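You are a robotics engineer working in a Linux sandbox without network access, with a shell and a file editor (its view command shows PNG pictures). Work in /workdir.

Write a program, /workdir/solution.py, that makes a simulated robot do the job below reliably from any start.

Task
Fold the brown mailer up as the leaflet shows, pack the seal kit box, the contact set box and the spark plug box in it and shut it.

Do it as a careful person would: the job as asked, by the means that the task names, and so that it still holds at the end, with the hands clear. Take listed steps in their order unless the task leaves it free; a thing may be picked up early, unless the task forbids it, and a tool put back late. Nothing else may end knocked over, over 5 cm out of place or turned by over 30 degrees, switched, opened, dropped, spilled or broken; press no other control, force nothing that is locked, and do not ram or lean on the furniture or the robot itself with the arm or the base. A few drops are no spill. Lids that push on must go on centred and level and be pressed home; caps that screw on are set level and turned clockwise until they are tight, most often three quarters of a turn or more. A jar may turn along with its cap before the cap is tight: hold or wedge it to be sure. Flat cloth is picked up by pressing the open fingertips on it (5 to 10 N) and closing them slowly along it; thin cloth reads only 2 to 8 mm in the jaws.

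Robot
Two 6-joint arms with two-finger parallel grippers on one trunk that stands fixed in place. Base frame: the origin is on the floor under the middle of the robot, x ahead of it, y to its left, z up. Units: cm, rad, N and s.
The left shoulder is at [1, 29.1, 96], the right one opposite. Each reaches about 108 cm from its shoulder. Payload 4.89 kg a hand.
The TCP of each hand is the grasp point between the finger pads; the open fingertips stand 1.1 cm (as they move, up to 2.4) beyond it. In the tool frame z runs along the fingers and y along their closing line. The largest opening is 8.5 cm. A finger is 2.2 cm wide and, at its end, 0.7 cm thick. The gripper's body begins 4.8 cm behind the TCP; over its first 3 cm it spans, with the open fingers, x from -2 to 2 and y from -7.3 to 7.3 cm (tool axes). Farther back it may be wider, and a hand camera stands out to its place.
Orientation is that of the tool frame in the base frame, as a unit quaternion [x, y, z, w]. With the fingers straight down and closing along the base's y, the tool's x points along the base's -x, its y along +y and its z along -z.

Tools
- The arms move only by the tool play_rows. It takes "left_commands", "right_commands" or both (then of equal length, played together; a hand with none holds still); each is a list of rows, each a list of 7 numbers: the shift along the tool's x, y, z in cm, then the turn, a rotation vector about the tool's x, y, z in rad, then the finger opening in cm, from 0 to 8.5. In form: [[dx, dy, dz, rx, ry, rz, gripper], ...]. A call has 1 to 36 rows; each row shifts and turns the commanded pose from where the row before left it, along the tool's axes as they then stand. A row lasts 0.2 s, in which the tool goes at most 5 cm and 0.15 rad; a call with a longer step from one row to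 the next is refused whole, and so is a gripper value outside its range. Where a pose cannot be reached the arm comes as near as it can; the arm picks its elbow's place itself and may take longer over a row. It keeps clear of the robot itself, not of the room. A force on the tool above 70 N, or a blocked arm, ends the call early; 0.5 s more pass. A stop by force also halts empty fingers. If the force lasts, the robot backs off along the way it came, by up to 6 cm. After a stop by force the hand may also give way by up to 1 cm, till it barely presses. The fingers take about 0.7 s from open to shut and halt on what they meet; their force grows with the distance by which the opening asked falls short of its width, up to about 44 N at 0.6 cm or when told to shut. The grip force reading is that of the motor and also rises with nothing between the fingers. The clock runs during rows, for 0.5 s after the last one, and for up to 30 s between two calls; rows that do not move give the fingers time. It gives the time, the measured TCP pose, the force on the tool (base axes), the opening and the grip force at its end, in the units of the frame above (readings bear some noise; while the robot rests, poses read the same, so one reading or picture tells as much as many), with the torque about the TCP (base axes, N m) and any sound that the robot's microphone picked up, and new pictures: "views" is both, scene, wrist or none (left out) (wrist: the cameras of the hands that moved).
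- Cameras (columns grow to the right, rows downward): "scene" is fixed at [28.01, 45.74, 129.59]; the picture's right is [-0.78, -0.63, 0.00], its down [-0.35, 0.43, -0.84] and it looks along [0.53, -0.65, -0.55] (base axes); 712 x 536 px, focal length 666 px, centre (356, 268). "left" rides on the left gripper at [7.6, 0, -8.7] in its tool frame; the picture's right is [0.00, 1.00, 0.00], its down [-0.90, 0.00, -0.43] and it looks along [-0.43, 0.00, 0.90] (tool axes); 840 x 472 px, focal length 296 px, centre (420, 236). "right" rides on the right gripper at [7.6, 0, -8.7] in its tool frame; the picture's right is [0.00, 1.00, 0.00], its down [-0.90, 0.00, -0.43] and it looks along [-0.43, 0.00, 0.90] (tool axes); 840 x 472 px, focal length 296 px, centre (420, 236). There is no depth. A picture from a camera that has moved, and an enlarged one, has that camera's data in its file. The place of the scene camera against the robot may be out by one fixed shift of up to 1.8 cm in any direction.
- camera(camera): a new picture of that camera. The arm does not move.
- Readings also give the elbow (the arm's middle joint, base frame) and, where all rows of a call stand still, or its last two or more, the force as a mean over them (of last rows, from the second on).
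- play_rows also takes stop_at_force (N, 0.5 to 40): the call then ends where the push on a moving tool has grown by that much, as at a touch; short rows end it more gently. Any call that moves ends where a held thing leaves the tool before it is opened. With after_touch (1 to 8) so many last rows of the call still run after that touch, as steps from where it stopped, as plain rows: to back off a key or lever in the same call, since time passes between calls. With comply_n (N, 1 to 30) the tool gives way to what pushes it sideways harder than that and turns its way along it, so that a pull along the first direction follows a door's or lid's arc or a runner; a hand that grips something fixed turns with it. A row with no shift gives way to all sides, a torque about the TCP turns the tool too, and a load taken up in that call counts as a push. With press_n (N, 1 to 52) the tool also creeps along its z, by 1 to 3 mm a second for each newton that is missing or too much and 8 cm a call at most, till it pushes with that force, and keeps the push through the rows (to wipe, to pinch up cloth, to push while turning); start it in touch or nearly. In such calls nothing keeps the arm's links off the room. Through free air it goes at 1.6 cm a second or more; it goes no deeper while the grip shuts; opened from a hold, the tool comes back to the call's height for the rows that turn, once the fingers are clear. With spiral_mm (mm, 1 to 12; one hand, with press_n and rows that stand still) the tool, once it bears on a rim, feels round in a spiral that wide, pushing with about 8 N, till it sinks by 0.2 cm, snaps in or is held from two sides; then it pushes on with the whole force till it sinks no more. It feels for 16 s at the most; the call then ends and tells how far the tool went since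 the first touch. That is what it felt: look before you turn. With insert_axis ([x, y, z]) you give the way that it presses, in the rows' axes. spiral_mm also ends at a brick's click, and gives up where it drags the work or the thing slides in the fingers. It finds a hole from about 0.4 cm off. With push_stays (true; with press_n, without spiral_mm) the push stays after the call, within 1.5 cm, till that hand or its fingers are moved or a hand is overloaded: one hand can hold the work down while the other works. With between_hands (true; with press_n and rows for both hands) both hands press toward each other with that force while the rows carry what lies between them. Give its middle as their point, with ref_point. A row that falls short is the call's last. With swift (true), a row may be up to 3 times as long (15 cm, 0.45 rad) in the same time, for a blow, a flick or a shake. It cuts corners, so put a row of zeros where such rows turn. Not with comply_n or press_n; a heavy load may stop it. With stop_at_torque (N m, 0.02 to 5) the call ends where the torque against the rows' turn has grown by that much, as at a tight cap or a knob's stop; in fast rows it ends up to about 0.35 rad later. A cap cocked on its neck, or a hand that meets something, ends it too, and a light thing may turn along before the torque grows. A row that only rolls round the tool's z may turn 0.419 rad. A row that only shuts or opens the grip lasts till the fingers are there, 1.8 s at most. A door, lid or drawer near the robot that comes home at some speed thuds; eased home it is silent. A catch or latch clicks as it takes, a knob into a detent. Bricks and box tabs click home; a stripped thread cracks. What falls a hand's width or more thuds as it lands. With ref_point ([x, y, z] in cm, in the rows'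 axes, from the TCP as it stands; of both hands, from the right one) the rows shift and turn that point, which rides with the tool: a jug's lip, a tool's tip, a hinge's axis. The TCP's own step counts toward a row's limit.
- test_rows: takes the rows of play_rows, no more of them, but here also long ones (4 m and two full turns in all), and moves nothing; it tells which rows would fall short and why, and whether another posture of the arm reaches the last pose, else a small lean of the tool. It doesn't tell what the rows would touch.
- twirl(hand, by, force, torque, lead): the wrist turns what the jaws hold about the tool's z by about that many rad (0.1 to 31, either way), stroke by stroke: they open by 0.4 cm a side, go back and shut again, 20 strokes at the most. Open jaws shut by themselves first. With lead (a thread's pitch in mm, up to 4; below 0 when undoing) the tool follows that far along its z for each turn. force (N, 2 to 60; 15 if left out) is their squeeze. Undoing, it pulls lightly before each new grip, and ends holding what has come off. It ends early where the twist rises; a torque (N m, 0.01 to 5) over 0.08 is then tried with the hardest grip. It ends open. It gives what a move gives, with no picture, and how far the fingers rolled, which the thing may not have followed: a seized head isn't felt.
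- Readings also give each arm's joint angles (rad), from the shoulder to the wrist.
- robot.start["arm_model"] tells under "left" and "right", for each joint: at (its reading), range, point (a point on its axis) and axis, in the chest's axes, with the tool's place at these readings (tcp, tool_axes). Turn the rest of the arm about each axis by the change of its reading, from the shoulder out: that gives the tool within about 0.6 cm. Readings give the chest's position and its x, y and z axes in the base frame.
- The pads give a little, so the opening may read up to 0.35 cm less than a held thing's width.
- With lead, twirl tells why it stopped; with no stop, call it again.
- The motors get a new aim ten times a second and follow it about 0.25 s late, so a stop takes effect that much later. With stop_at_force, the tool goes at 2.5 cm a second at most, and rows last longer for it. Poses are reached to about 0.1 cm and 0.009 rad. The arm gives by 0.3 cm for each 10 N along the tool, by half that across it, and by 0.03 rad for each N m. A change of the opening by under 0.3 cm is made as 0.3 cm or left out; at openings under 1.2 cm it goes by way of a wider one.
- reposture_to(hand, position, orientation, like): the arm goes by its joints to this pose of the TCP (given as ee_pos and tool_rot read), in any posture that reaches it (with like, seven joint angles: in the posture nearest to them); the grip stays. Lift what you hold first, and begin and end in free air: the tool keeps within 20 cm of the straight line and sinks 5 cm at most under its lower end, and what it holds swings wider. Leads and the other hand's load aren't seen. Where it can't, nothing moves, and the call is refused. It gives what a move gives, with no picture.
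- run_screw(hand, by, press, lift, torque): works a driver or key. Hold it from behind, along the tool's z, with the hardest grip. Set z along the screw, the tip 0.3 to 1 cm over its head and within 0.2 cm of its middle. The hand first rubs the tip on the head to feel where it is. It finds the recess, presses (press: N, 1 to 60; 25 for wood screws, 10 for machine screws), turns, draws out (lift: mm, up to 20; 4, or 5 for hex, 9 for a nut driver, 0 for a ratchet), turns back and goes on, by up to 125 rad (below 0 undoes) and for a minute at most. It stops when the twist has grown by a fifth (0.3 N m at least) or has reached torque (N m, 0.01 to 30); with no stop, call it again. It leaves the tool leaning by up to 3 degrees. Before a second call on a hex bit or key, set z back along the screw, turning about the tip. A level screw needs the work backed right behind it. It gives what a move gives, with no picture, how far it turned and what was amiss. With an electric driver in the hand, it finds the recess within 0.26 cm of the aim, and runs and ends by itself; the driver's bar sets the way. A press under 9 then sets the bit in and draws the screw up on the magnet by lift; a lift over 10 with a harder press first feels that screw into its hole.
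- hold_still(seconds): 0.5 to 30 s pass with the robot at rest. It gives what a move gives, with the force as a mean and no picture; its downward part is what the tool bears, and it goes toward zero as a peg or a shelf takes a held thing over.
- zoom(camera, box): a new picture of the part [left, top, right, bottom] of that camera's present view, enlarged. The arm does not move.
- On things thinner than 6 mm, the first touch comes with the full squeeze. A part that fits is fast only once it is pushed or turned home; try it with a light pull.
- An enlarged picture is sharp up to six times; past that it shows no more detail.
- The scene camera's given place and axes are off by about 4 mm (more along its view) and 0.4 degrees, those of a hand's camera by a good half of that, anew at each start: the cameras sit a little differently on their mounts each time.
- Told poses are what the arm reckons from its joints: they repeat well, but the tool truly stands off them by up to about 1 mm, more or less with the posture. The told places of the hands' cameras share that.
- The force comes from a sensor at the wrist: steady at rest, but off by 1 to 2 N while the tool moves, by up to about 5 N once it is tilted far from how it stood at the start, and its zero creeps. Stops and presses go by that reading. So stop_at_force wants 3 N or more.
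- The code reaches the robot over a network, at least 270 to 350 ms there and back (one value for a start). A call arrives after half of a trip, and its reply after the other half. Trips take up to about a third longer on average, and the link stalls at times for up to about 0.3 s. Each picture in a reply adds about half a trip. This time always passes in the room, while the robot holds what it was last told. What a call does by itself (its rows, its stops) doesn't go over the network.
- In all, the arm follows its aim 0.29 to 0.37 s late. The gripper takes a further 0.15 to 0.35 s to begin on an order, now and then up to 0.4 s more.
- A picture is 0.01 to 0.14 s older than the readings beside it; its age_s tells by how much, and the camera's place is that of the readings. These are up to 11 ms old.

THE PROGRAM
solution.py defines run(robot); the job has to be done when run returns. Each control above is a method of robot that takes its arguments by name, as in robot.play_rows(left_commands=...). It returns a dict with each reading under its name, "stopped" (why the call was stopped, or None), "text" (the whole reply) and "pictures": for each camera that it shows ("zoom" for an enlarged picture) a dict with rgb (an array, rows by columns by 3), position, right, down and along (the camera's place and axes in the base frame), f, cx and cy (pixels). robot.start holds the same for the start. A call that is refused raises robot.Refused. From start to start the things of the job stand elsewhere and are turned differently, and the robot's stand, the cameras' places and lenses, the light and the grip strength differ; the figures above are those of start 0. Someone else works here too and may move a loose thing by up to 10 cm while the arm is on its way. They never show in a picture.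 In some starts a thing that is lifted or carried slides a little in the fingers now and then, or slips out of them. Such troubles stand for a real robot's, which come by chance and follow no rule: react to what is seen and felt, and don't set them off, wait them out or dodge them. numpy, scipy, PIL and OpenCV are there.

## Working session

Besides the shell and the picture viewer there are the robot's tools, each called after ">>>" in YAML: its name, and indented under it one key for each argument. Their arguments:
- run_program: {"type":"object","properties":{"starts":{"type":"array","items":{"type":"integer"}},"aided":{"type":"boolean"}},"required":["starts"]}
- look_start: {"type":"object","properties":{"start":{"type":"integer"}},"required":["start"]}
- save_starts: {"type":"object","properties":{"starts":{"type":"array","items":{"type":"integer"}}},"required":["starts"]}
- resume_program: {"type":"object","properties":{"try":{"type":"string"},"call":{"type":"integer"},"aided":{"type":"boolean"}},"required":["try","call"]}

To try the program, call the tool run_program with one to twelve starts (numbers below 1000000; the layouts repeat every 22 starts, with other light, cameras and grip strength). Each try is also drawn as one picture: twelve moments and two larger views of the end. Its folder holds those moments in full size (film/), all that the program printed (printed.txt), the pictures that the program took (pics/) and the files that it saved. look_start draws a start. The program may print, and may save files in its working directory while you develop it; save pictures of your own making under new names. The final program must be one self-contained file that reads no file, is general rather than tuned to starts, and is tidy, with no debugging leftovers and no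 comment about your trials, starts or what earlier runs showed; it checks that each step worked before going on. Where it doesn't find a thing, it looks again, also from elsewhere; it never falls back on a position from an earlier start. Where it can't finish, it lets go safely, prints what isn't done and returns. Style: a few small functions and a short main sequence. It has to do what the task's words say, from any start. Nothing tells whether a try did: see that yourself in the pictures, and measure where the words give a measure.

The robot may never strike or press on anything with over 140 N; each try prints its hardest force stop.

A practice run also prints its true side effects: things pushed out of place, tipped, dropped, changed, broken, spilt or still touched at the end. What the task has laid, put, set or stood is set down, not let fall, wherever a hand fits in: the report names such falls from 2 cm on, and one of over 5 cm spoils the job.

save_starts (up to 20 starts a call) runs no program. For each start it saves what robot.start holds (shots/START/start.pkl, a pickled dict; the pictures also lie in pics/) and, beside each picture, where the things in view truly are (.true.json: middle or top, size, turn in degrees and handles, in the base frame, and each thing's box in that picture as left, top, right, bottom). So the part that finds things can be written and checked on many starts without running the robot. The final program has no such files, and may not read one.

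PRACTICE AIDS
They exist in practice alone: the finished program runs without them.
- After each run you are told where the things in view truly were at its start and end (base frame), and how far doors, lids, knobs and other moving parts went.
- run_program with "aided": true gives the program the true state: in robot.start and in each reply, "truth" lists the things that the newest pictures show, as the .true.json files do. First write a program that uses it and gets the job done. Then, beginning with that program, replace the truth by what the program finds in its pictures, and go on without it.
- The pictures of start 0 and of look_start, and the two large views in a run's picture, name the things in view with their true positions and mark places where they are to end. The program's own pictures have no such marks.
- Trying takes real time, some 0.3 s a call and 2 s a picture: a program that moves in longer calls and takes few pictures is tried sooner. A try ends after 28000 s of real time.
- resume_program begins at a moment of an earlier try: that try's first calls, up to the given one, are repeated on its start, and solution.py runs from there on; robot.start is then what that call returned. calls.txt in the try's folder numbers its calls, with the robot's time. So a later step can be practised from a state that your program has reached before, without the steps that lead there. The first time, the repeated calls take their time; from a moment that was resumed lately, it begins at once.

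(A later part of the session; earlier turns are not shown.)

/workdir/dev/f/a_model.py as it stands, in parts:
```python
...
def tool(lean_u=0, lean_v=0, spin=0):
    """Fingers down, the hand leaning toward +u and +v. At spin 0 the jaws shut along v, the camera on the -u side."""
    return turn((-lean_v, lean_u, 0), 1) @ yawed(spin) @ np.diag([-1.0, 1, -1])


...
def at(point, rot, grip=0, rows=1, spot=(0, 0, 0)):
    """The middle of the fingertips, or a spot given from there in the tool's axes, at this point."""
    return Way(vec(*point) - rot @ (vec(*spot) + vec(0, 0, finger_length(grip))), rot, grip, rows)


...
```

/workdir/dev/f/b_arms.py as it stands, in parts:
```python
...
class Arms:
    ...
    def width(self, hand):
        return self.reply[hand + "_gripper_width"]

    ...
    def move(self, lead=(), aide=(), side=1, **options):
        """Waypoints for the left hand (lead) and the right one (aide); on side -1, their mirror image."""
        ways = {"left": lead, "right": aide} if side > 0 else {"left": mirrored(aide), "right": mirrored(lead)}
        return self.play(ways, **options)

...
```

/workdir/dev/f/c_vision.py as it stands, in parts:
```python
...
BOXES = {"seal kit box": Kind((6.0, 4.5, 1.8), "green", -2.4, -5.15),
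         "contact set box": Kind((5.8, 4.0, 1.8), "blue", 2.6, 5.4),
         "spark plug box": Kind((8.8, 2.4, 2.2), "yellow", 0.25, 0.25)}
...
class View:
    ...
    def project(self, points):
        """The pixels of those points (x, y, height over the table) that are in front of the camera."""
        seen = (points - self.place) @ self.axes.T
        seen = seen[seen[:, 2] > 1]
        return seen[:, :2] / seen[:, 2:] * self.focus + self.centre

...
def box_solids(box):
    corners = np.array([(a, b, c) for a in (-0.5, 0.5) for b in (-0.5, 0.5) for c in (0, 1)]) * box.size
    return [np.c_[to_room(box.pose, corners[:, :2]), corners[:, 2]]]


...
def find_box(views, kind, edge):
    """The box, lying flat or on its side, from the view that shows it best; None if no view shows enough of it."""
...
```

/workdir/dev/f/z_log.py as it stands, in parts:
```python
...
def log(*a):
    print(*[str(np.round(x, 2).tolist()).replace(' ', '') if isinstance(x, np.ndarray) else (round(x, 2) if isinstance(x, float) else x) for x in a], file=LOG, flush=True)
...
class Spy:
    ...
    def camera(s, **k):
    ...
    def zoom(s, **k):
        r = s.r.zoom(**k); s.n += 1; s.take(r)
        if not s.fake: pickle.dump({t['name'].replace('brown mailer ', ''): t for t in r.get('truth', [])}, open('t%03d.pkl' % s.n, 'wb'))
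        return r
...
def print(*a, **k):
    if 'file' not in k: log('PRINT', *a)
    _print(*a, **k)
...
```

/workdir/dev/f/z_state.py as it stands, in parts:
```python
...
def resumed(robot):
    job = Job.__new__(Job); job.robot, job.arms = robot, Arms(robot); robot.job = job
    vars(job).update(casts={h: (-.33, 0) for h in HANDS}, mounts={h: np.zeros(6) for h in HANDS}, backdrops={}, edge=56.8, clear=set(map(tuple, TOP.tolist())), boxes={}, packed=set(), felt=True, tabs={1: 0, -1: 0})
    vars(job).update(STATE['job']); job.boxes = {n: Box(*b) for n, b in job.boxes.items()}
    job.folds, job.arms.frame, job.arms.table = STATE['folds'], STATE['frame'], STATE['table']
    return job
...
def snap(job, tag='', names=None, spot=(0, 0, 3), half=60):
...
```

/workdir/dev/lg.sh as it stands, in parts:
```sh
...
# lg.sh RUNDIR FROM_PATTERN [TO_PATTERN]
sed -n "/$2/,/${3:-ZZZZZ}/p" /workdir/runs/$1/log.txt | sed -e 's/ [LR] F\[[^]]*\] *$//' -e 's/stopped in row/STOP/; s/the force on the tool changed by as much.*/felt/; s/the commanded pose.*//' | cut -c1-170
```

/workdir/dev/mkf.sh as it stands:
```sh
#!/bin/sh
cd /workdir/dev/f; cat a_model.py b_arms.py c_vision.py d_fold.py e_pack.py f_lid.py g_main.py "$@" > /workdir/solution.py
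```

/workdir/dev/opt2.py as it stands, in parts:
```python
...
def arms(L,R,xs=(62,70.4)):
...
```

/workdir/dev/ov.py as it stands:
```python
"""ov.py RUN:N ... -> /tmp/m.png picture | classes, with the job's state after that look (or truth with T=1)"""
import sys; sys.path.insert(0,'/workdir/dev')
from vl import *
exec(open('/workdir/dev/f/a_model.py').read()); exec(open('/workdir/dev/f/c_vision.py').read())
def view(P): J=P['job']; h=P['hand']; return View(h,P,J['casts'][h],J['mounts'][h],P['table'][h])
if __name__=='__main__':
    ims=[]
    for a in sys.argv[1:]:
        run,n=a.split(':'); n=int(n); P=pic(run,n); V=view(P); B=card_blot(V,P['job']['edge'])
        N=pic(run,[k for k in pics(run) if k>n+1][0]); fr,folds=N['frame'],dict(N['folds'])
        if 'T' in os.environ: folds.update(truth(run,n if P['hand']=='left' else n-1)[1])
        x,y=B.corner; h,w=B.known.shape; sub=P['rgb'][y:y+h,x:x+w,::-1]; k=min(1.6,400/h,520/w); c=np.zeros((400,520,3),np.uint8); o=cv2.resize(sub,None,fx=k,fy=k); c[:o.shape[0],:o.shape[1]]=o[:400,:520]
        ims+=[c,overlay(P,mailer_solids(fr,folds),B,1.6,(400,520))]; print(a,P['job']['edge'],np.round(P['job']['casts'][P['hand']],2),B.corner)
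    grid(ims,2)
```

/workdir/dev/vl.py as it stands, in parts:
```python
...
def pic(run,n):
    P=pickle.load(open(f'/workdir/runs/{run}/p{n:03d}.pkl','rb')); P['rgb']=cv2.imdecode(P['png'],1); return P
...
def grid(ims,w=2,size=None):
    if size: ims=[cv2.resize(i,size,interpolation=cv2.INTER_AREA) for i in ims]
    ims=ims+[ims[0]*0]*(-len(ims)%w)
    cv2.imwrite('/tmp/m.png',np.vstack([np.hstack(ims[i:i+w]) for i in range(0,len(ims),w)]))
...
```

```bash
cd /workdir; cut -c1-170 runs/041_start127/log.txt
```

```text
1 roll_side:12 t389 L [0.1,4.0,10.2] F[0,0,2] R [-8.0,-20.1,14.0] F[0,0,0] 
4 roll_side:13 t393 L [0.1,3.3,0.8] F[-4,-1,28] R F[0,0,0] 
5 lift_edge:8 t398 L F[-4,-1,28] R [0.0,-24.2,0.0] F[0,0,2] 
6 lift_edge:9 t400 L F[-4,0,28] R [0.0,-23.0,0.0] F[2,-7,2] 
7 lift_edge:10 t403 L F[-4,0,28] R [0.0,-21.4,4.2] F[-1,-9,6] 
8 lift_edge:11 t405 L F[-4,0,28] R [-0.0,-24.2,0.2] F[0,0,0] 
9 lift_edge:12 t410 L F[-4,0,28] R [0.0,-21.1,1.0] F[0,1,0] 
10 raise_side:12 t412 L F[-4,-1,28] R [0.0,-16.1,5.7] F[1,1,-1] 
11 raise_side:13 t417 L F[-3,-1,28] R [0.0,-7.3,6.6] F[0,-2,3] 
   9 [61.6,4.4,-1.0] front_ear_r=90 inner_r=29 top_r=58 back_ear_r=90 back=88 front=88 outer_r=90
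13 raise_side:16 t420 L F[-3,0,27] R [0.0,-9.1,14.0] F[0,0,0] 
   10 [61.6,4.4,-1.0] inner_r=13 top_r=28 back=88 front=88
15 roll_side:18 t422 L F[-4,0,28] R [-0.6,-20.5,5.6] F[0,1,0] g4.12/0 
   11 [61.6,4.4,-1.0] inner_r=13 top_r=28 back=88 front=88 outer_r=48
17 roll_side:19 t428 L F[-3,-1,27] R [-0.4,-8.4,3.9] F[0,1,5] g4.32/1 
   12 [61.6,4.4,-1.0] front_ear_r=90 inner_r=31 top_r=99 back_ear_r=90 back=88 front=88 outer_r=90
19 roll_side:20 t432 L F[-3,-1,28] R [-0.5,-9.6,3.2] F[-1,3,0] g3.64/1 
   13 [61.6,4.4,-1.0] front_ear_r=90 inner_r=59 top_r=99 back_ear_r=90 back=88 front=88 outer_r=90
21 roll_side:21 t435 L F[-3,-1,28] R [-0.5,-9.1,3.3] F[2,16,-2] g2.04/9 
   14 [61.6,4.3,-1.0] front_ear_r=89 inner_r=64 top_r=97 back_ear_r=89 back=88 front=88 outer_r=89
23 roll_side:22 t438 L F[-3,-2,28] R [-0.5,-9.2,3.3] F[1,12,-1] g1.84/23 
   15 [61.6,4.3,-1.0] front_ear_r=89 inner_r=79 top_r=86 back_ear_r=89 back=88 front=88 outer_r=89
25 roll_side:25 t440 L F[-3,-1,28] R [-0.5,-9.6,3.7] F[0,2,-10] g0.96/30 
   16 [61.6,4.3,-1.0] front_ear_r=90 inner_r=108 top_r=73 back_ear_r=90 back=88 front=88 outer_r=90
27 roll_side:27 t445 L [3.2,-9.5,6.4] F[-2,1,32] R F[-1,-1,-12] g0.96/30 
   17 [61.7,4.2,-2.0] front_ear_r=90 inner_r=106 top_r=74 back_ear_r=90 back=88 front=88 outer_r=90
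29 roll_side:30 t448 L F[-1,1,27] R [-0.5,-9.6,3.9] F[0,1,-2] g2.64/0  heard: click, click
   18 [61.6,4.2,-2.0] front_ear_r=90 inner_r=85 top_r=95 back_ear_r=90 back=88 front=89 outer_r=90
31 roll_side:31 t450 L F[-1,1,27] R [-5.5,-9.6,10.4] F[0,1,-2] g2.64/0 
   19 [61.6,4.2,-2.0] front_ear_r=90 inner_r=85 top_r=95 back_ear_r=90 back=89 front=89 outer_r=90
33 roll_side:32 t452 L [2.1,0.0,11.6] F[0,0,2] R [-8.0,-24.0,16.0] F[0,1,0] 
   20 [61.6,4.2,-2.0] top_r=95 back=89 front=89
```

View /workdir/runs/041_start127/snaps.png

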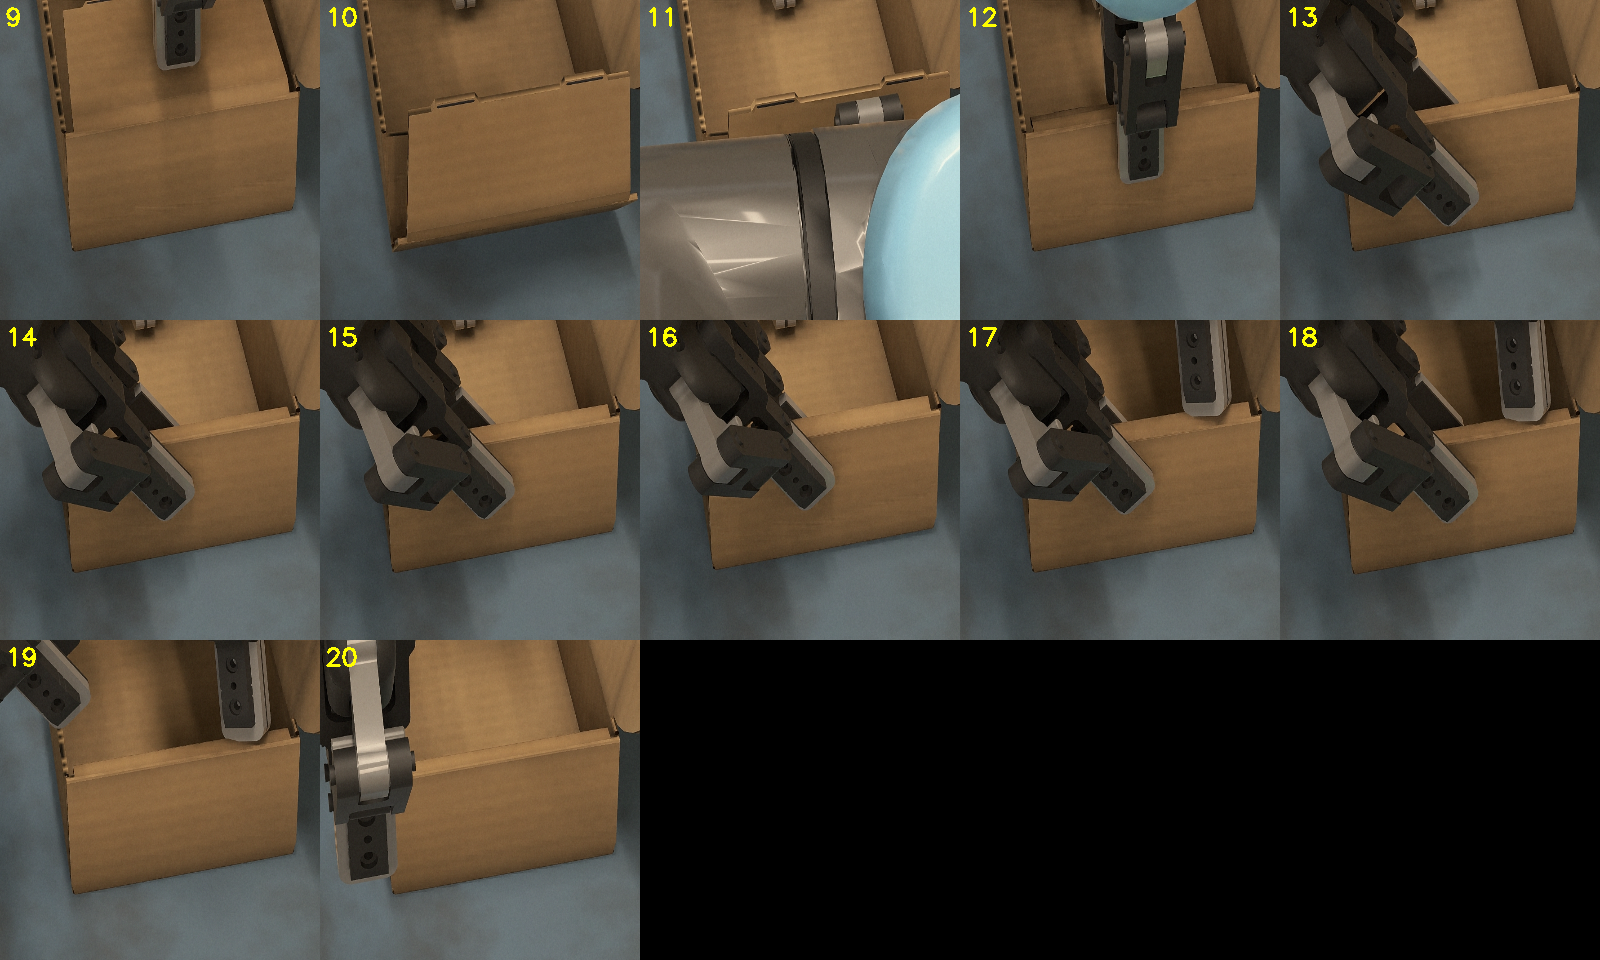

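```bash
cd /workdir/dev; cat > f/z_res.py <<'E'


def _run(robot):
    job = resumed(robot)
    log(robot.start['text'][:900])
    snap(job, 'jam', spot=(0, -8, 3), half=45)
    for cam in ('left', 'right'):
        r = robot.r.camera(camera=cam); cv2.imwrite(cam + '_jam.png', r['pictures'][cam]['rgb'][..., ::-1])
        log([(t['name'][13:], t.get('now')) for t in r['truth']])
    r = robot.r.zoom(camera='left', box=[420, 60, 840, 400]); cv2.imwrite('z1.png', r['pictures']['zoom']['rgb'][..., ::-1])
E
./mkf.sh z_log.py z_state.py z_res.py
```

```text
(no output)
```

>>> resume_program:
  try: "040_start127"
  call: 175
  aided: true

```text
start 127: the program ran to its end; ended at 437 s after 5 calls; force stops 0; side effects: pk box is still touched; pk box right inner is still touched; picture: runs/042_start127/film.png
truly, at the start (base frame, cm): brown mailer middle [61.1, 11.3, 74.1], turned -119.0 degrees; seal kit box middle [61.7, -11.6, 74.9], turned 96.0 degrees; brown mailer inside top [61.5, 11.1, 74.3], turned -119.0 degrees; contact set box middle [69.9, -23.1, 74.9], turned -51.0 degrees; spark plug box middle [72.5, 36.8, 75.1], turned -58.0 degrees; brown mailer left front ear middle [59.5, 25.8, 74.1], turned to -0.0 degrees (shut 90.0, open 0.0); brown mailer front wall middle [53.6, 15.4, 74.1], turned to 0.0 degrees (shut 90.0, open 0.0); brown mailer left outer wall middle [67.2, 22.5, 74.1], turned to -0.0 degrees (shut 90.0, open 0.0); brown mailer left wall top middle [68.8, 25.3, 74.1], turned to 0.0 degrees (shut 90.0, open 0.0); brown mailer left inner wall middle [70.3, 28.1, 74.1], turned to 0.0 degrees (shut 90.0, open 0.0); brown mailer right inner wall middle [51.9, -5.6, 74.1], turned to 0.0 degrees (shut 90.0, open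 0.0); brown mailer right wall top middle [53.5, -2.8, 74.1], turned to 0.0 degrees (shut 90.0, open 0.0); brown mailer right back ear middle [62.8, -3.3, 74.1], turned to 0.0 degrees (shut 90.0, open 0.0); brown mailer right outer wall middle [55.0, 0.1, 74.1], turned to -0.0 degrees (shut 90.0, open 0.0); brown mailer right front ear middle [48.0, 4.8, 74.1], turned to -0.0 degrees (shut 90.0, open 0.0); brown mailer left back ear middle [74.2, 17.8, 74.1], turned to 0.0 degrees (shut 90.0, open 0.0)
truly, at the end (base frame, cm): brown mailer middle [61.6, 4.3, 74.1], turned -91.0 degrees; seal kit box middle [71.7, -34.0, 74.9], turned 0.0 degrees; brown mailer inside top [62.0, 4.3, 74.3], turned -91.0 degrees; contact set box middle [80.7, -28.0, 74.9], turned 0.0 degrees; spark plug box middle [72.5, 36.8, 75.1], turned -58.0 degrees; brown mailer right wall top middle [61.4, -5.3, 79.9], turned to 98.6 degrees (shut 90.0, open 0.0); brown mailer right front ear middle [58.2, -5.2, 77.0], turned to 89.4 degrees (shut 90.0, open 0.0); brown mailer right inner wall middle [61.5, -4.0, 77.2], turned to 61.6 degrees (shut 90.0, open 0.0); brown mailer right outer wall middle [61.4, -5.6, 77.1], turned to 89.0 degrees (shut 90.0, open 0.0); brown mailer left inner wall middle [61.8, 13.4, 77.1], turned to 85.7 degrees (shut 90.0, open 0.0); brown mailer left outer wall middle [61.9, 14.1, 77.1], turned to 89.5 degrees (shut 90.0, open 0.0); brown mailer right back ear middle [64.7, -5.3, 77.0], turned to 89.4 degrees (shut 90.0, open 0.0); brown mailer left wall top middle [61.9, 13.8, 79.9], turned to 93.5 degrees (shut 90.0, open 0.0); brown mailer left back ear middle [65.1, 13.7, 77.0], turned to 89.5 degrees (shut 90.0, open 0.0); brown mailer back wall middle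 [67.4, 4.1, 77.1], turned to 87.9 degrees (shut 90.0, open 0.0); brown mailer front wall middle [55.9, 4.4, 77.0], turned to 88.0 degrees (shut 90.0, open 0.0)
truly, parts that move: brown mailer left front ear turns from 90 (shut) to 0 (open) degrees: -0 at the start, -0 to 89.5 on the way, 89.5 at the end; brown mailer front wall turns from 90 (shut) to 0 (open) degrees: 0 at the start, 0 to 88 on the way, 88 at the end; brown mailer left outer wall turns from 90 (shut) to 0 (open) degrees: -0 at the start, -0 to 89.5 on the way, 89.5 at the end; brown mailer left wall top turns from 90 (shut) to 0 (open) degrees: 0 at the start, 0 to 95 on the way, 93.5 at the end; brown mailer left inner wall turns from 90 (shut) to 0 (open) degrees: 0 at the start, 0 to 85.7 on the way, 85.7 at the end; brown mailer right inner wall turns from 90 (shut) to 0 (open) degrees: 0 at the start, 0 to 61.6 on the way, 61.6 at the end; brown mailer right wall top turns from 90 (shut) to 0 (open) degrees: 0 at the start, -0.3 to 98.6 on the way, 98.6 at the end; brown mailer right back ear turns from 90 (shut) to 0 (open) degrees: 0 at the start, 0 to 90.1 on the way, 89.4 at the end
```

```bash
cd /workdir; cut -c1-600 runs/042_start127/log.txt; cd runs/042_start127; python3 -c "
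import cv2,numpy as np
a=[cv2.imread(f) for f in ('left_jam.png','right_jam.png')]
s=cv2.resize(cv2.imread('snaps.png')[:320,:320],(472,472)); z=cv2.resize(cv2.imread('z1.png'),(583,472))
top=np.hstack(a); b=np.hstack([s,z]); b=np.pad(b,((0,0),(0,top.shape[1]-b.shape[1]),(0,0)))
cv2.imwrite('/tmp/m.png',np.vstack([top,b]))"
```

```text
t: 434.7
left_ee_pos: [61.88, 8.68, 76.96]
left_tool_rot: [0.702, 0.685, -0.133, 0.142]
left_wrist_force: [-1.3, 0.6, 30.8]
left_moment: [0.17, -0.04, 0.01]
left_gripper_width: 0.0
left_gripper_force: 23.4
left_joint angles: [0.185, 0.651, 0.0, 1.847, 2.581, 1.189, -1.393]
left_elbow: [31.18, 36.6, 129.81]
right_ee_pos: [59.69, -4.65, 79.92]
right_tool_rot: [0.013, 0.943, 0.005, 0.331]
right_wrist_force: [3.9, 13.9, 17.7]
right_moment: [0.2, -0.19, -0.1]
right_gripper_width: 4.08
right_gripper_force: 8.8
right_joint angles: [0.515, 0.696, 0.0, 2.009, 3.313, 1.883, 0.443]
right_elbow: [29.39, -27.91, 128.59]
left joints allow a turn about the tool's z of: [1.571, -4.363]
right joints allow a turn about the tool's z of: [2.618, -3.491]
chest position: [-0.08, 0.02, 96.0]
chest axes: [[1.0, 0.0, 0.0009], [0.0, 1.0, -0.0003], [-0.0009, 0.0003, 1.0]]
   jam [61.6,4.3,-1.0] top_r=99 inner_r=62 front_ear_r=89 outer_r=89 inner=86 outer=90 back_ear_r=89 top=94 back_ear=90 front_ear=90 back=88
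[('', None), ('', None), ('inside', None), ('ox', None), ('x', None), ('right wall top', 98.6), ('right front ear', 89.4), ('right inner wall', 61.6), ('right outer wall', 89.0), ('left inner wall', 85.7), ('left outer wall', 89.5), ('right back ear', 89.4), ('left wall top', 93.5), ('left back ear', 89.5), ('left front ear', 89.5), ('back wall', 87.8)]
[('', None), ('', None), ('inside', None), ('ox', None), ('x', None), ('right wall top', 98.6), ('right front ear', 89.4), ('right inner wall', 61.6), ('right outer wall', 89.0), ('left inner wall', 85.7), ('left outer wall', 89.5), ('right back ear', 89.4), ('left wall top', 93.5), ('left back ear', 89.5), ('back wall', 87.8), ('front wall', 88.0)]
```

View /tmp/m.png

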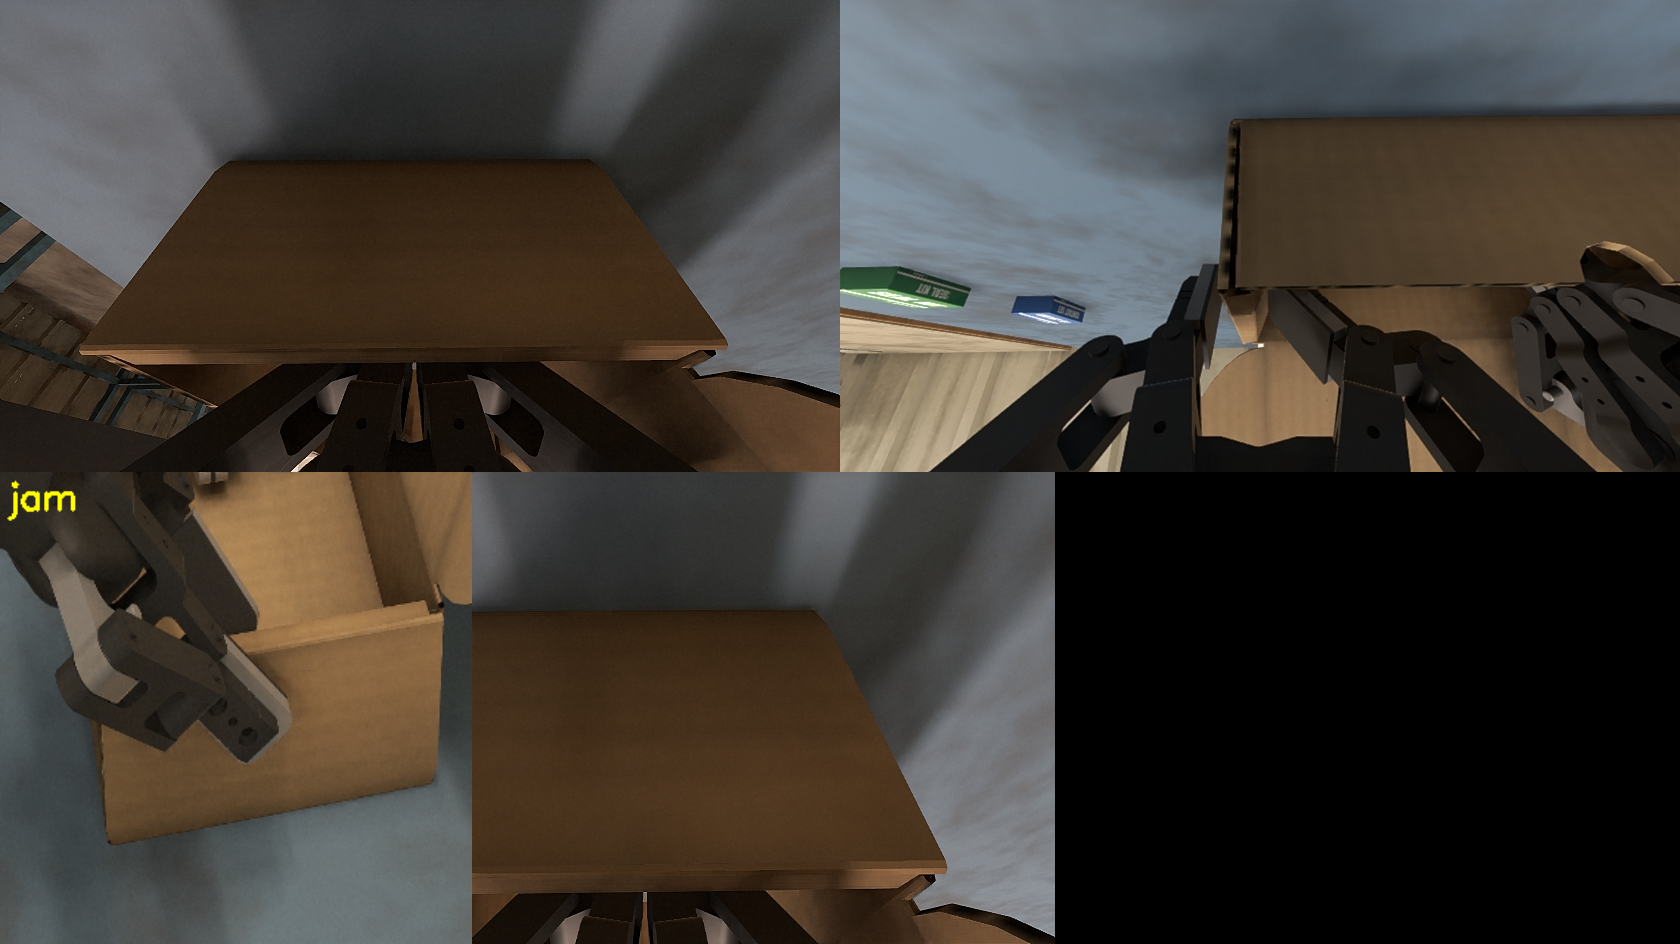

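```bash
cd /workdir/dev; cat > f/z_res.py <<'E'


def _run(robot):
    job = resumed(robot); arms = job.arms; side = -1; hand = 'right'
    def jaws(v, z, grip, lean_u=0, lean_v=0, rows=2):
        return at((-0.5, v, z), tool(lean_u, lean_v), grip, rows, (0, grip / 2, 0))
    ims = []
    def shot(tag):
        r = robot.r.camera(camera='right'); ims.append(cv2.putText(r['pictures']['right']['rgb'][100:, 220:620, ::-1].copy(), tag, (5, 25), 0, .8, (0, 255, 255), 2))
        log([(t['name'][13:], t.get('now')) for t in r['truth'] if 'right' in t['name'] and 'wall' in t['name']]); cv2.imwrite('snaps.png', np.hstack(ims))
    arms.move([jaws(11.3, 3.8, 5.4, -38, rows=4)], side=side); shot('open')
    arms.move([jaws(11.3, 3.3, 3.6, -38, rows=4)], side=side); shot('shut')
    arms.move([jaws(10.85, 3.3, 2.7, -38), jaws(10.4, 3.3, 1.8, -38)], side=side); shot('1.8')
    arms.move([jaws(9.5, 3.3, 0, -38)], side=side)
    if arms.width(hand) > 1.02: arms.move([jaws(9.5, 4, 0, -38, rows=4)], side=side)
    shot('pinch')
E
./mkf.sh z_log.py z_state.py z_res.py
```

```text
(no output)
```

>>> resume_program:
  try: "040_start127"
  call: 175
  aided: true

```text
start 127: the program ran to its end; ended at 445 s after 8 calls; force stops 0; side effects: pk box is still touched; pk box right side is still touched; pk box right inner is still touched; picture: runs/043_start127/film.png
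truly, at the start (base frame, cm): brown mailer middle [61.1, 11.3, 74.1], turned -119.0 degrees; seal kit box middle [61.7, -11.6, 74.9], turned 96.0 degrees; brown mailer inside top [61.5, 11.1, 74.3], turned -119.0 degrees; contact set box middle [69.9, -23.1, 74.9], turned -51.0 degrees; spark plug box middle [72.5, 36.8, 75.1], turned -58.0 degrees; brown mailer left front ear middle [59.5, 25.8, 74.1], turned to -0.0 degrees (shut 90.0, open 0.0); brown mailer front wall middle [53.6, 15.4, 74.1], turned to 0.0 degrees (shut 90.0, open 0.0); brown mailer left outer wall middle [67.2, 22.5, 74.1], turned to -0.0 degrees (shut 90.0, open 0.0); brown mailer left wall top middle [68.8, 25.3, 74.1], turned to 0.0 degrees (shut 90.0, open 0.0); brown mailer left inner wall middle [70.3, 28.1, 74.1], turned to 0.0 degrees (shut 90.0, open 0.0); brown mailer right inner wall middle [51.9, -5.6, 74.1], turned to 0.0 degrees (shut 90.0, open 0.0); brown mailer right wall top middle [53.5, -2.8, 74.1], turned to 0.0 degrees (shut 90.0, open 0.0); brown mailer right back ear middle [62.8, -3.3, 74.1], turned to 0.0 degrees (shut 90.0, open 0.0); brown mailer right outer wall middle [55.0, 0.1, 74.1], turned to -0.0 degrees (shut 90.0, open 0.0); brown mailer right front ear middle [48.0, 4.8, 74.1], turned to -0.0 degrees (shut 90.0, open 0.0); brown mailer left back ear middle [74.2, 17.8, 74.1], turned to 0.0 degrees (shut 90.0, open 0.0)
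truly, at the end (base frame, cm): brown mailer middle [61.6, 4.2, 74.1], turned -91.0 degrees; seal kit box middle [71.7, -34.0, 74.9], turned 0.0 degrees; brown mailer inside top [62.0, 4.2, 74.3], turned -91.0 degrees; contact set box middle [80.7, -28.0, 74.9], turned 0.0 degrees; spark plug box middle [72.5, 36.8, 75.1], turned -58.0 degrees; brown mailer right front ear middle [58.1, -5.3, 77.0], turned to 89.5 degrees (shut 90.0, open 0.0); brown mailer right inner wall middle [61.4, -5.0, 77.3], turned to 107.5 degrees (shut 90.0, open 0.0); brown mailer right outer wall middle [61.4, -5.7, 77.1], turned to 89.9 degrees (shut 90.0, open 0.0); brown mailer right wall top middle [61.4, -5.3, 80.1], turned to 72.7 degrees (shut 90.0, open 0.0); brown mailer left inner wall middle [61.8, 13.3, 77.1], turned to 85.8 degrees (shut 90.0, open 0.0); brown mailer left outer wall middle [61.8, 14.0, 77.1], turned to 89.5 degrees (shut 90.0, open 0.0); brown mailer right back ear middle [64.7, -5.4, 77.0], turned to 89.5 degrees (shut 90.0, open 0.0); brown mailer left wall top middle [61.8, 13.7, 79.9], turned to 93.5 degrees (shut 90.0, open 0.0); brown mailer left back ear middle [65.1, 13.6, 77.0], turned to 89.5 degrees (shut 90.0, open 0.0); brown mailer back wall middle [67.4, 4.0, 77.1], turned to 87.7 degrees (shut 90.0, open 0.0); brown mailer front wall middle [55.9, 4.3, 77.0], turned to 87.7 degrees (shut 90.0, open 0.0)
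truly, parts that move: brown mailer left front ear turns from 90 (shut) to 0 (open) degrees: -0 at the start, -0 to -0 on the way, -0 at the end; brown mailer front wall turns from 90 (shut) to 0 (open) degrees: 0 at the start, 0 to 88.1 on the way, 87.7 at the end; brown mailer left outer wall turns from 90 (shut) to 0 (open) degrees: -0 at the start, -0 to 89.5 on the way, 89.5 at the end; brown mailer left wall top turns from 90 (shut) to 0 (open) degrees: 0 at the start, 0 to 93.5 on the way, 93.5 at the end; brown mailer left inner wall turns from 90 (shut) to 0 (open) degrees: 0 at the start, 0 to 85.8 on the way, 85.8 at the end; brown mailer right inner wall turns from 90 (shut) to 0 (open) degrees: 0 at the start, 0 to 107.5 on the way, 107.5 at the end; brown mailer right wall top turns from 90 (shut) to 0 (open) degrees: 0 at the start, 0 to 98.6 on the way, 72.7 at the end; brown mailer right back ear turns from 90 (shut) to 0 (open) degrees: 0 at the start, 0 to 89.5 on the way, 89.5 at the end
```

```bash
cd /workdir; cut -c1-200 runs/043_start127/log.txt
```

```text
1 _run:8 t436 L F[-2,1,32] R [-0.7,-9.2,2.8] F[0,1,0] g5.45/0 
[('right outer wall', 88.4), ('right inner wall', 49.8), ('right wall top', 94.7)]
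2 _run:9 t439 L F[-3,1,32] R [-0.6,-9.7,2.4] F[4,13,0] g3.84/6 
[('right outer wall', 89.0), ('right inner wall', 62.7), ('right wall top', 97.7)]
3 _run:10 t442 L F[-2,-1,32] R [-0.6,-9.6,2.5] F[3,14,2] g2.04/7 
[('right inner wall', 91.3), ('right outer wall', 89.0), ('right wall top', 78.0)]
4 _run:11 t444 L F[-2,0,32] R [-0.6,-9.7,2.6] F[0,10,4] g0.92/34 
[('right inner wall', 107.5), ('right outer wall', 89.9), ('right wall top', 72.7)]
```

View /workdir/runs/043_start127/snaps.png

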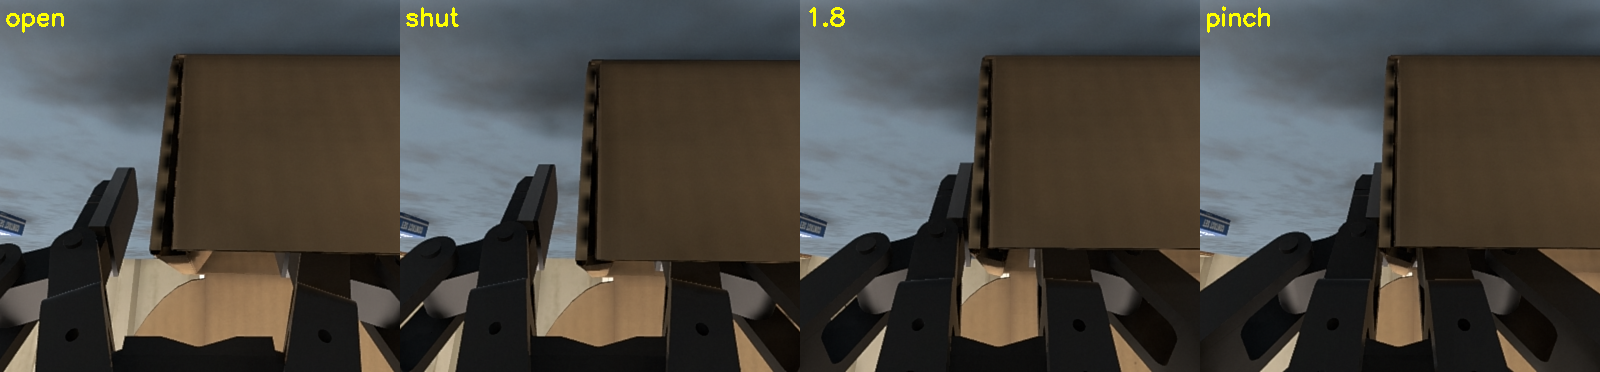

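```bash
cd /workdir/dev; python3 - <<'E'
p='f/d_fold.py'; s=open(p).read()
old='''    arms.move([jaws(10.85, 3.3, 2.7, -38), jaws(10.4, 3.3, 1.8, -38)], side=side)
'''
new='''    if arms.width(hand) > 3.85:      # the inner fingertip has curled in on the wall
        arms.move([jaws(11.3, 3.4, 5.4, -38, rows=4)], side=side)
        arms.move([jaws(11.3, 3.3, 3.6, -38, rows=4)], side=side)
'''+old
assert old in s; open(p,'w').write(s.replace(old,new))
E
grep -h "SIDE" ../runs/0{38,39,40}*/log.txt | wc -l; grep -c "SIDE" ../runs/0{38,39,40}*/log.txt | grep -v ":0"; grep -B1 -A3 SIDE ../runs/039_start0/log.txt | cut -c1-140
cat > /tmp/a.py <<'E'
import sys; sys.path.insert(0,'/workdir/dev')
from ov import *
run=sys.argv[1]; ims=[]; k=BOXES[sys.argv[2]]
for n in map(int,sys.argv[3:]):
    P=pic(run,n); V=view(P); im=P['rgb'][...,::-1].copy(); o=im.copy()
    o[V.colours['green']]=(0,255,0); o[V.colours['yellow']]=(0,255,255); o[V.colours['blue']]=(255,0,0)
    b=find_box([V],k,P['job']['edge']); print(n,b)
    if b: cv2.polylines(o,[cv2.convexHull(V.project(box_solids(b)[0]).astype(np.int32))],True,(0,0,255))
    ims+=[im,o]
grid(ims,2,(630,354))
E
grep -n "pick:6" ../runs/039_start0/log.txt | cut -c1-80
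```

```text
1
../runs/039_start0/log.txt:1
216 pick:6 t508 L F[0,0,0] R [21.9,-31.4,10.1] F[0,0,0] g6.37/0 
    BOX contact set box [81.45,-27.2,-66.29] SIDE true [82.1,-27.2,74.9,-66.0]
218 pick:6 t511 L F[0,0,0] R [15.1,-23.8,9.9] F[0,0,-1] g4.16/0 
    BOX contact set box [82.04,-27.05,114.05]  true [82.1,-27.2,74.9,-66.0]
220 pick:14 t513 L F[0,0,0] R [15.8,-23.6,4.6] F[0,0,0] g6.37/0 
16:17 pick:6 t33 L F[0,0,0] R [12.7,-20.2,10.1] F[1,0,0] g6.91/0 
30:31 pick:6 t59 L [20.3,26.5,9.8] F[0,1,1] g4.83/0 R F[1,0,0] 
164:185 pick:6 t444 L F[0,0,0] R [13.5,-36.6,10.3] F[0,0,0] g6.88/0 
184:206 pick:6 t488 L F[-1,0,0] R [22.0,-31.0,10.1] F[0,0,-1] g6.43/0 
195:216 pick:6 t508 L F[0,0,0] R [21.9,-31.4,10.1] F[0,0,0] g6.37/0 
197:218 pick:6 t511 L F[0,0,0] R [15.1,-23.8,9.9] F[0,0,-1] g4.16/0 
218:239 pick:6 t554 L [18.2,30.9,9.9] F[0,0,0] g4.83/0 R F[0,0,0] 
```

```bash
cd /workdir/dev; python3 /tmp/a.py 039_start0 "contact set box" 207 217 219;  sed -n '184,196p' ../runs/039_start0/log.txt | cut -c1-150
```

```text
207 Box(pose=array([ 88.40143366, -34.58107099, 115.04739954]), size=(5.8, 4.0, 1.8))
217 Box(pose=array([ 81.45143551, -27.1954672 , -66.288767  ]), size=(5.8, 1.8, 4.0))
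219 Box(pose=array([ 82.03677436, -27.04521375, 114.04640911]), size=(5.8, 4.0, 1.8))
206 pick:6 t488 L F[-1,0,0] R [22.0,-31.0,10.1] F[0,0,-1] g6.43/0 
    BOX contact set box [88.4,-34.58,115.05]  true [88.4,-34.7,74.9,-65.0]
208 pick:14 t490 L F[-1,0,0] R [21.9,-31.3,4.7] F[0,1,0] g6.43/0 
209 pick:15 t493 L F[-1,0,0] R [21.9,-31.3,1.1] F[0,0,0] g6.43/0 
210 pick:16 t495 L F[-1,0,0] R [21.9,-31.3,0.6] F[0,0,1] g3.71/0 
PRINT pack the boxes: the contact set box is not between the jaws
211 let_go:10 t496 L [-2.4,22.2,25.0] F[-1,0,0] R [21.9,-31.3,0.9] F[0,0,0] g5.25/0 
212 let_go:15 t499 L [-2.4,22.2,25.0] F[-1,0,0] R [21.8,-31.4,24.2] F[0,0,-1] g5.25/0 
213 _park2:0 t502 L [-2.4,22.1,25.0] F[0,0,0] R [-3.5,-21.9,25.1] F[0,0,0] 
    SEE True [65.8,-3.82,1.53] amiss 0.0013 front=88 back=92 lid=-18 frontE=90 backE=92 outer=89 top=91 inner=90 frontER=91 backER=88 outerR=91 topR=8
    err [0.0,-0.02,0.53] wing:6(true)
216 pick:6 t508 L F[0,0,0] R [21.9,-31.4,10.1] F[0,0,0] g6.37/0 
    BOX contact set box [81.45,-27.2,-66.29] SIDE true [82.1,-27.2,74.9,-66.0]
```

View /tmp/m.png

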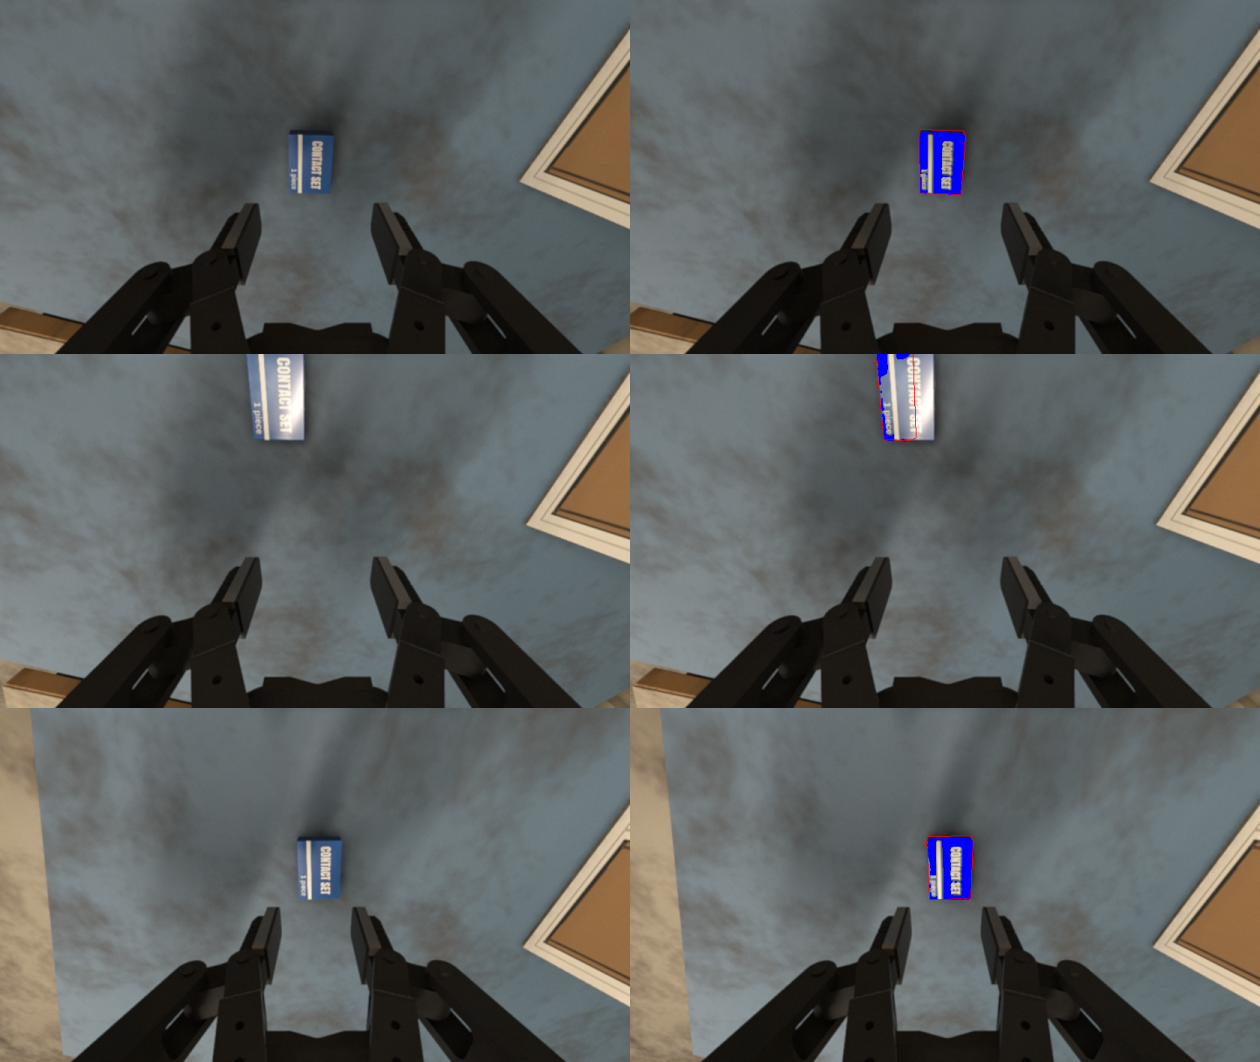

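```bash
cd /workdir; for f in runs/02[5-9]*/log.txt runs/03*/log.txt runs/040*/log.txt; do grep -H -B3 -E "^[0-9]+ (carry|put_aside|pack|set_down|pick).*left the tool" $f | sed -e 's/runs.//; s/.log.txt//; s/stopped in//; s/: the held.*//' | cut -c1-130; done 2>/dev/null | head -60; grep -l "left the tool" runs/02[5-9]*/printed.txt runs/03*/printed.txt | head -20
```

```text
025_start45-10 up t 296.4 L [-8.0,24.1,16.1] F[0,-1,-1] R F[1,-1,1] 
025_start45-11 reach t 301.3 L F[0,-1,-1] R [14.9,-20.9,1.1] F[2,-1,0] 6.4 
025_start45-12 grip t 303.3 L F[0,-1,-1] R [14.9,-20.9,0.6] F[1,-1,1] 4.01 
025_start45:13 carry t 305.6 L F[0,-1,-1] R [11.2,-20.2,10.6] F[1,-1,2] 3.8  row 7 (right hand)
026_start45-6 up t 327.7 L F[0,-1,-1] R [-0.0,-20.0,16.0] F[1,0,2] 4.64 
026_start45-7 reach t 331.4 L F[0,0,0] R [18.7,-37.7,1.1] F[1,-1,2] 6.92 
026_start45-8 grip t 333.4 L F[0,0,0] R [18.7,-37.7,0.5] F[1,0,2] 4.48 
026_start45:9 carry t 339.8 L F[0,0,0] R [-0.0,-4.7,1.8] F[-2,-1,6] 5.47  row 26 (right hand)
032_start16-33 pick:16 t53 L [21.5,18.6,4.3] F[0,-1,1] g4.84/0 R F[1,0,-1] 
032_start16-34 pick:17 t56 L [21.5,18.6,0.9] F[0,0,1] g4.84/0 R F[0,0,-1] 
032_start16-35 pick:18 t58 L [21.5,18.6,0.6] F[0,0,1] g2.39/6 R F[1,0,-1] 
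032_start16:36 pick:20 t59 L [21.5,18.6,4.1] F[0,0,-1] g2.17/0 R F[0,0,-1]  row 2 (left hand)
032_start5-174 pick:17 t411 L F[0,0,0] R [17.9,-23.8,1.1] F[0,0,0] g6.91/0 
032_start5-175 pick:18 t414 L F[0,0,0] R [17.9,-23.8,0.6] F[0,0,0] g4.44/9 
032_start5-176 pick:20 t415 L F[0,0,0] R [17.9,-23.8,4.1] F[0,0,-1] g4.44/8 
032_start5:177 pack:11 t418 L F[0,0,0] R [6.7,-17.8,4.4] F[0,0,0] g4.15/0  row 11 (right hand)
--
032_start5-229 pick:17 t508 L [16.5,31.4,0.7] F[0,0,1] g4.87/0 R F[0,0,0] 
032_start5-230 pick:18 t510 L [16.5,31.4,0.4] F[0,0,1] g2.40/7 R F[0,0,0] 
032_start5-231 pick:20 t512 L [16.5,31.4,3.9] F[0,0,0] g2.16/0 R F[0,0,0] 
032_start5:232 pack:11 t512 L [16.4,31.2,3.9] F[0,1,0] g2.16/0 R F[0,0,0]  row 1 (left hand)
036_start2-173 pick:15 t406 L F[0,0,0] R [22.2,-24.9,1.4] F[1,0,0] g6.95/0 
036_start2-174 pick:16 t408 L F[0,0,0] R [22.2,-24.9,0.9] F[0,0,2] g4.44/11 
036_start2-175 pick:19 t409 L F[0,0,0] R [22.2,-24.9,4.3] F[0,0,-1] g4.44/10 
036_start2:176 carry_in:6 t412 L F[0,0,0] R [7.5,-23.0,4.1] F[1,0,-1] g4.11/0  row 10 (right hand)
039_start8-215 pick:15 t502 L [12.9,33.4,0.9] F[0,0,1] g4.80/0 R F[0,-1,0] 
039_start8-216 pick:16 t504 L [12.9,33.3,0.7] F[0,0,0] g2.40/10 R F[0,-1,0] 
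039_start8-217 pick:19 t506 L [12.9,33.4,4.2] F[0,0,-1] g2.40/10 R F[0,-1,0] 
039_start8:218 carry_in:6 t508 L [13.0,33.3,4.1] F[-1,0,0] g2.16/0 R F[0,-1,0]  row 8 (left hand)
040_start123-196 pick:15 t472 L F[0,0,0] R [14.5,-29.2,1.1] F[0,0,1] g6.45/0 
040_start123-197 pick:16 t474 L F[0,0,0] R [14.5,-29.2,0.7] F[0,0,1] g3.95/5 
040_start123-198 pick:19 t475 L F[0,-1,0] R [14.5,-29.2,4.1] F[1,0,0] g3.95/5 
040_start123:199 carry_in:6 t480 L F[0,0,0] R [0.2,-21.1,4.1] F[0,-1,0] g3.69/0  row 22 (right hand)
--
040_start123-229 pick:15 t539 L [25.5,36.3,0.7] F[0,0,1] g4.84/0 R F[1,0,1] 
040_start123-230 pick:16 t540 L [25.5,36.3,0.4] F[0,0,0] g2.39/5 R F[1,0,1] 
040_start123-231 pick:19 t542 L [25.5,36.4,4.0] F[0,-1,-1] g2.39/5 R F[1,0,0] 
040_start123:232 carry_in:6 t543 L [25.5,36.3,3.9] F[0,0,0] g2.08/0 R F[1,0,0]  row 4 (left hand)
--
040_start123-241 pick:15 t562 L [25.5,36.6,0.9] F[0,-1,0] g4.84/0 R F[1,0,1] 
040_start123-242 pick:16 t564 L [25.5,36.6,0.6] F[0,-1,1] g2.39/5 R F[1,0,1] 
040_start123-243 pick:19 t566 L [25.5,36.6,4.2] F[0,-1,0] g2.39/5 R F[1,0,1] 
040_start123:244 carry_in:6 t570 L [15.8,26.4,4.1] F[0,0,0] g2.08/0 R F[1,0,1]  row 16 (left hand)
runs/032_start13/printed.txt
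runs/032_start16/printed.txt
runs/032_start20/printed.txt
runs/032_start5/printed.txt
runs/036_start2/printed.txt
runs/039_start8/printed.txt
```

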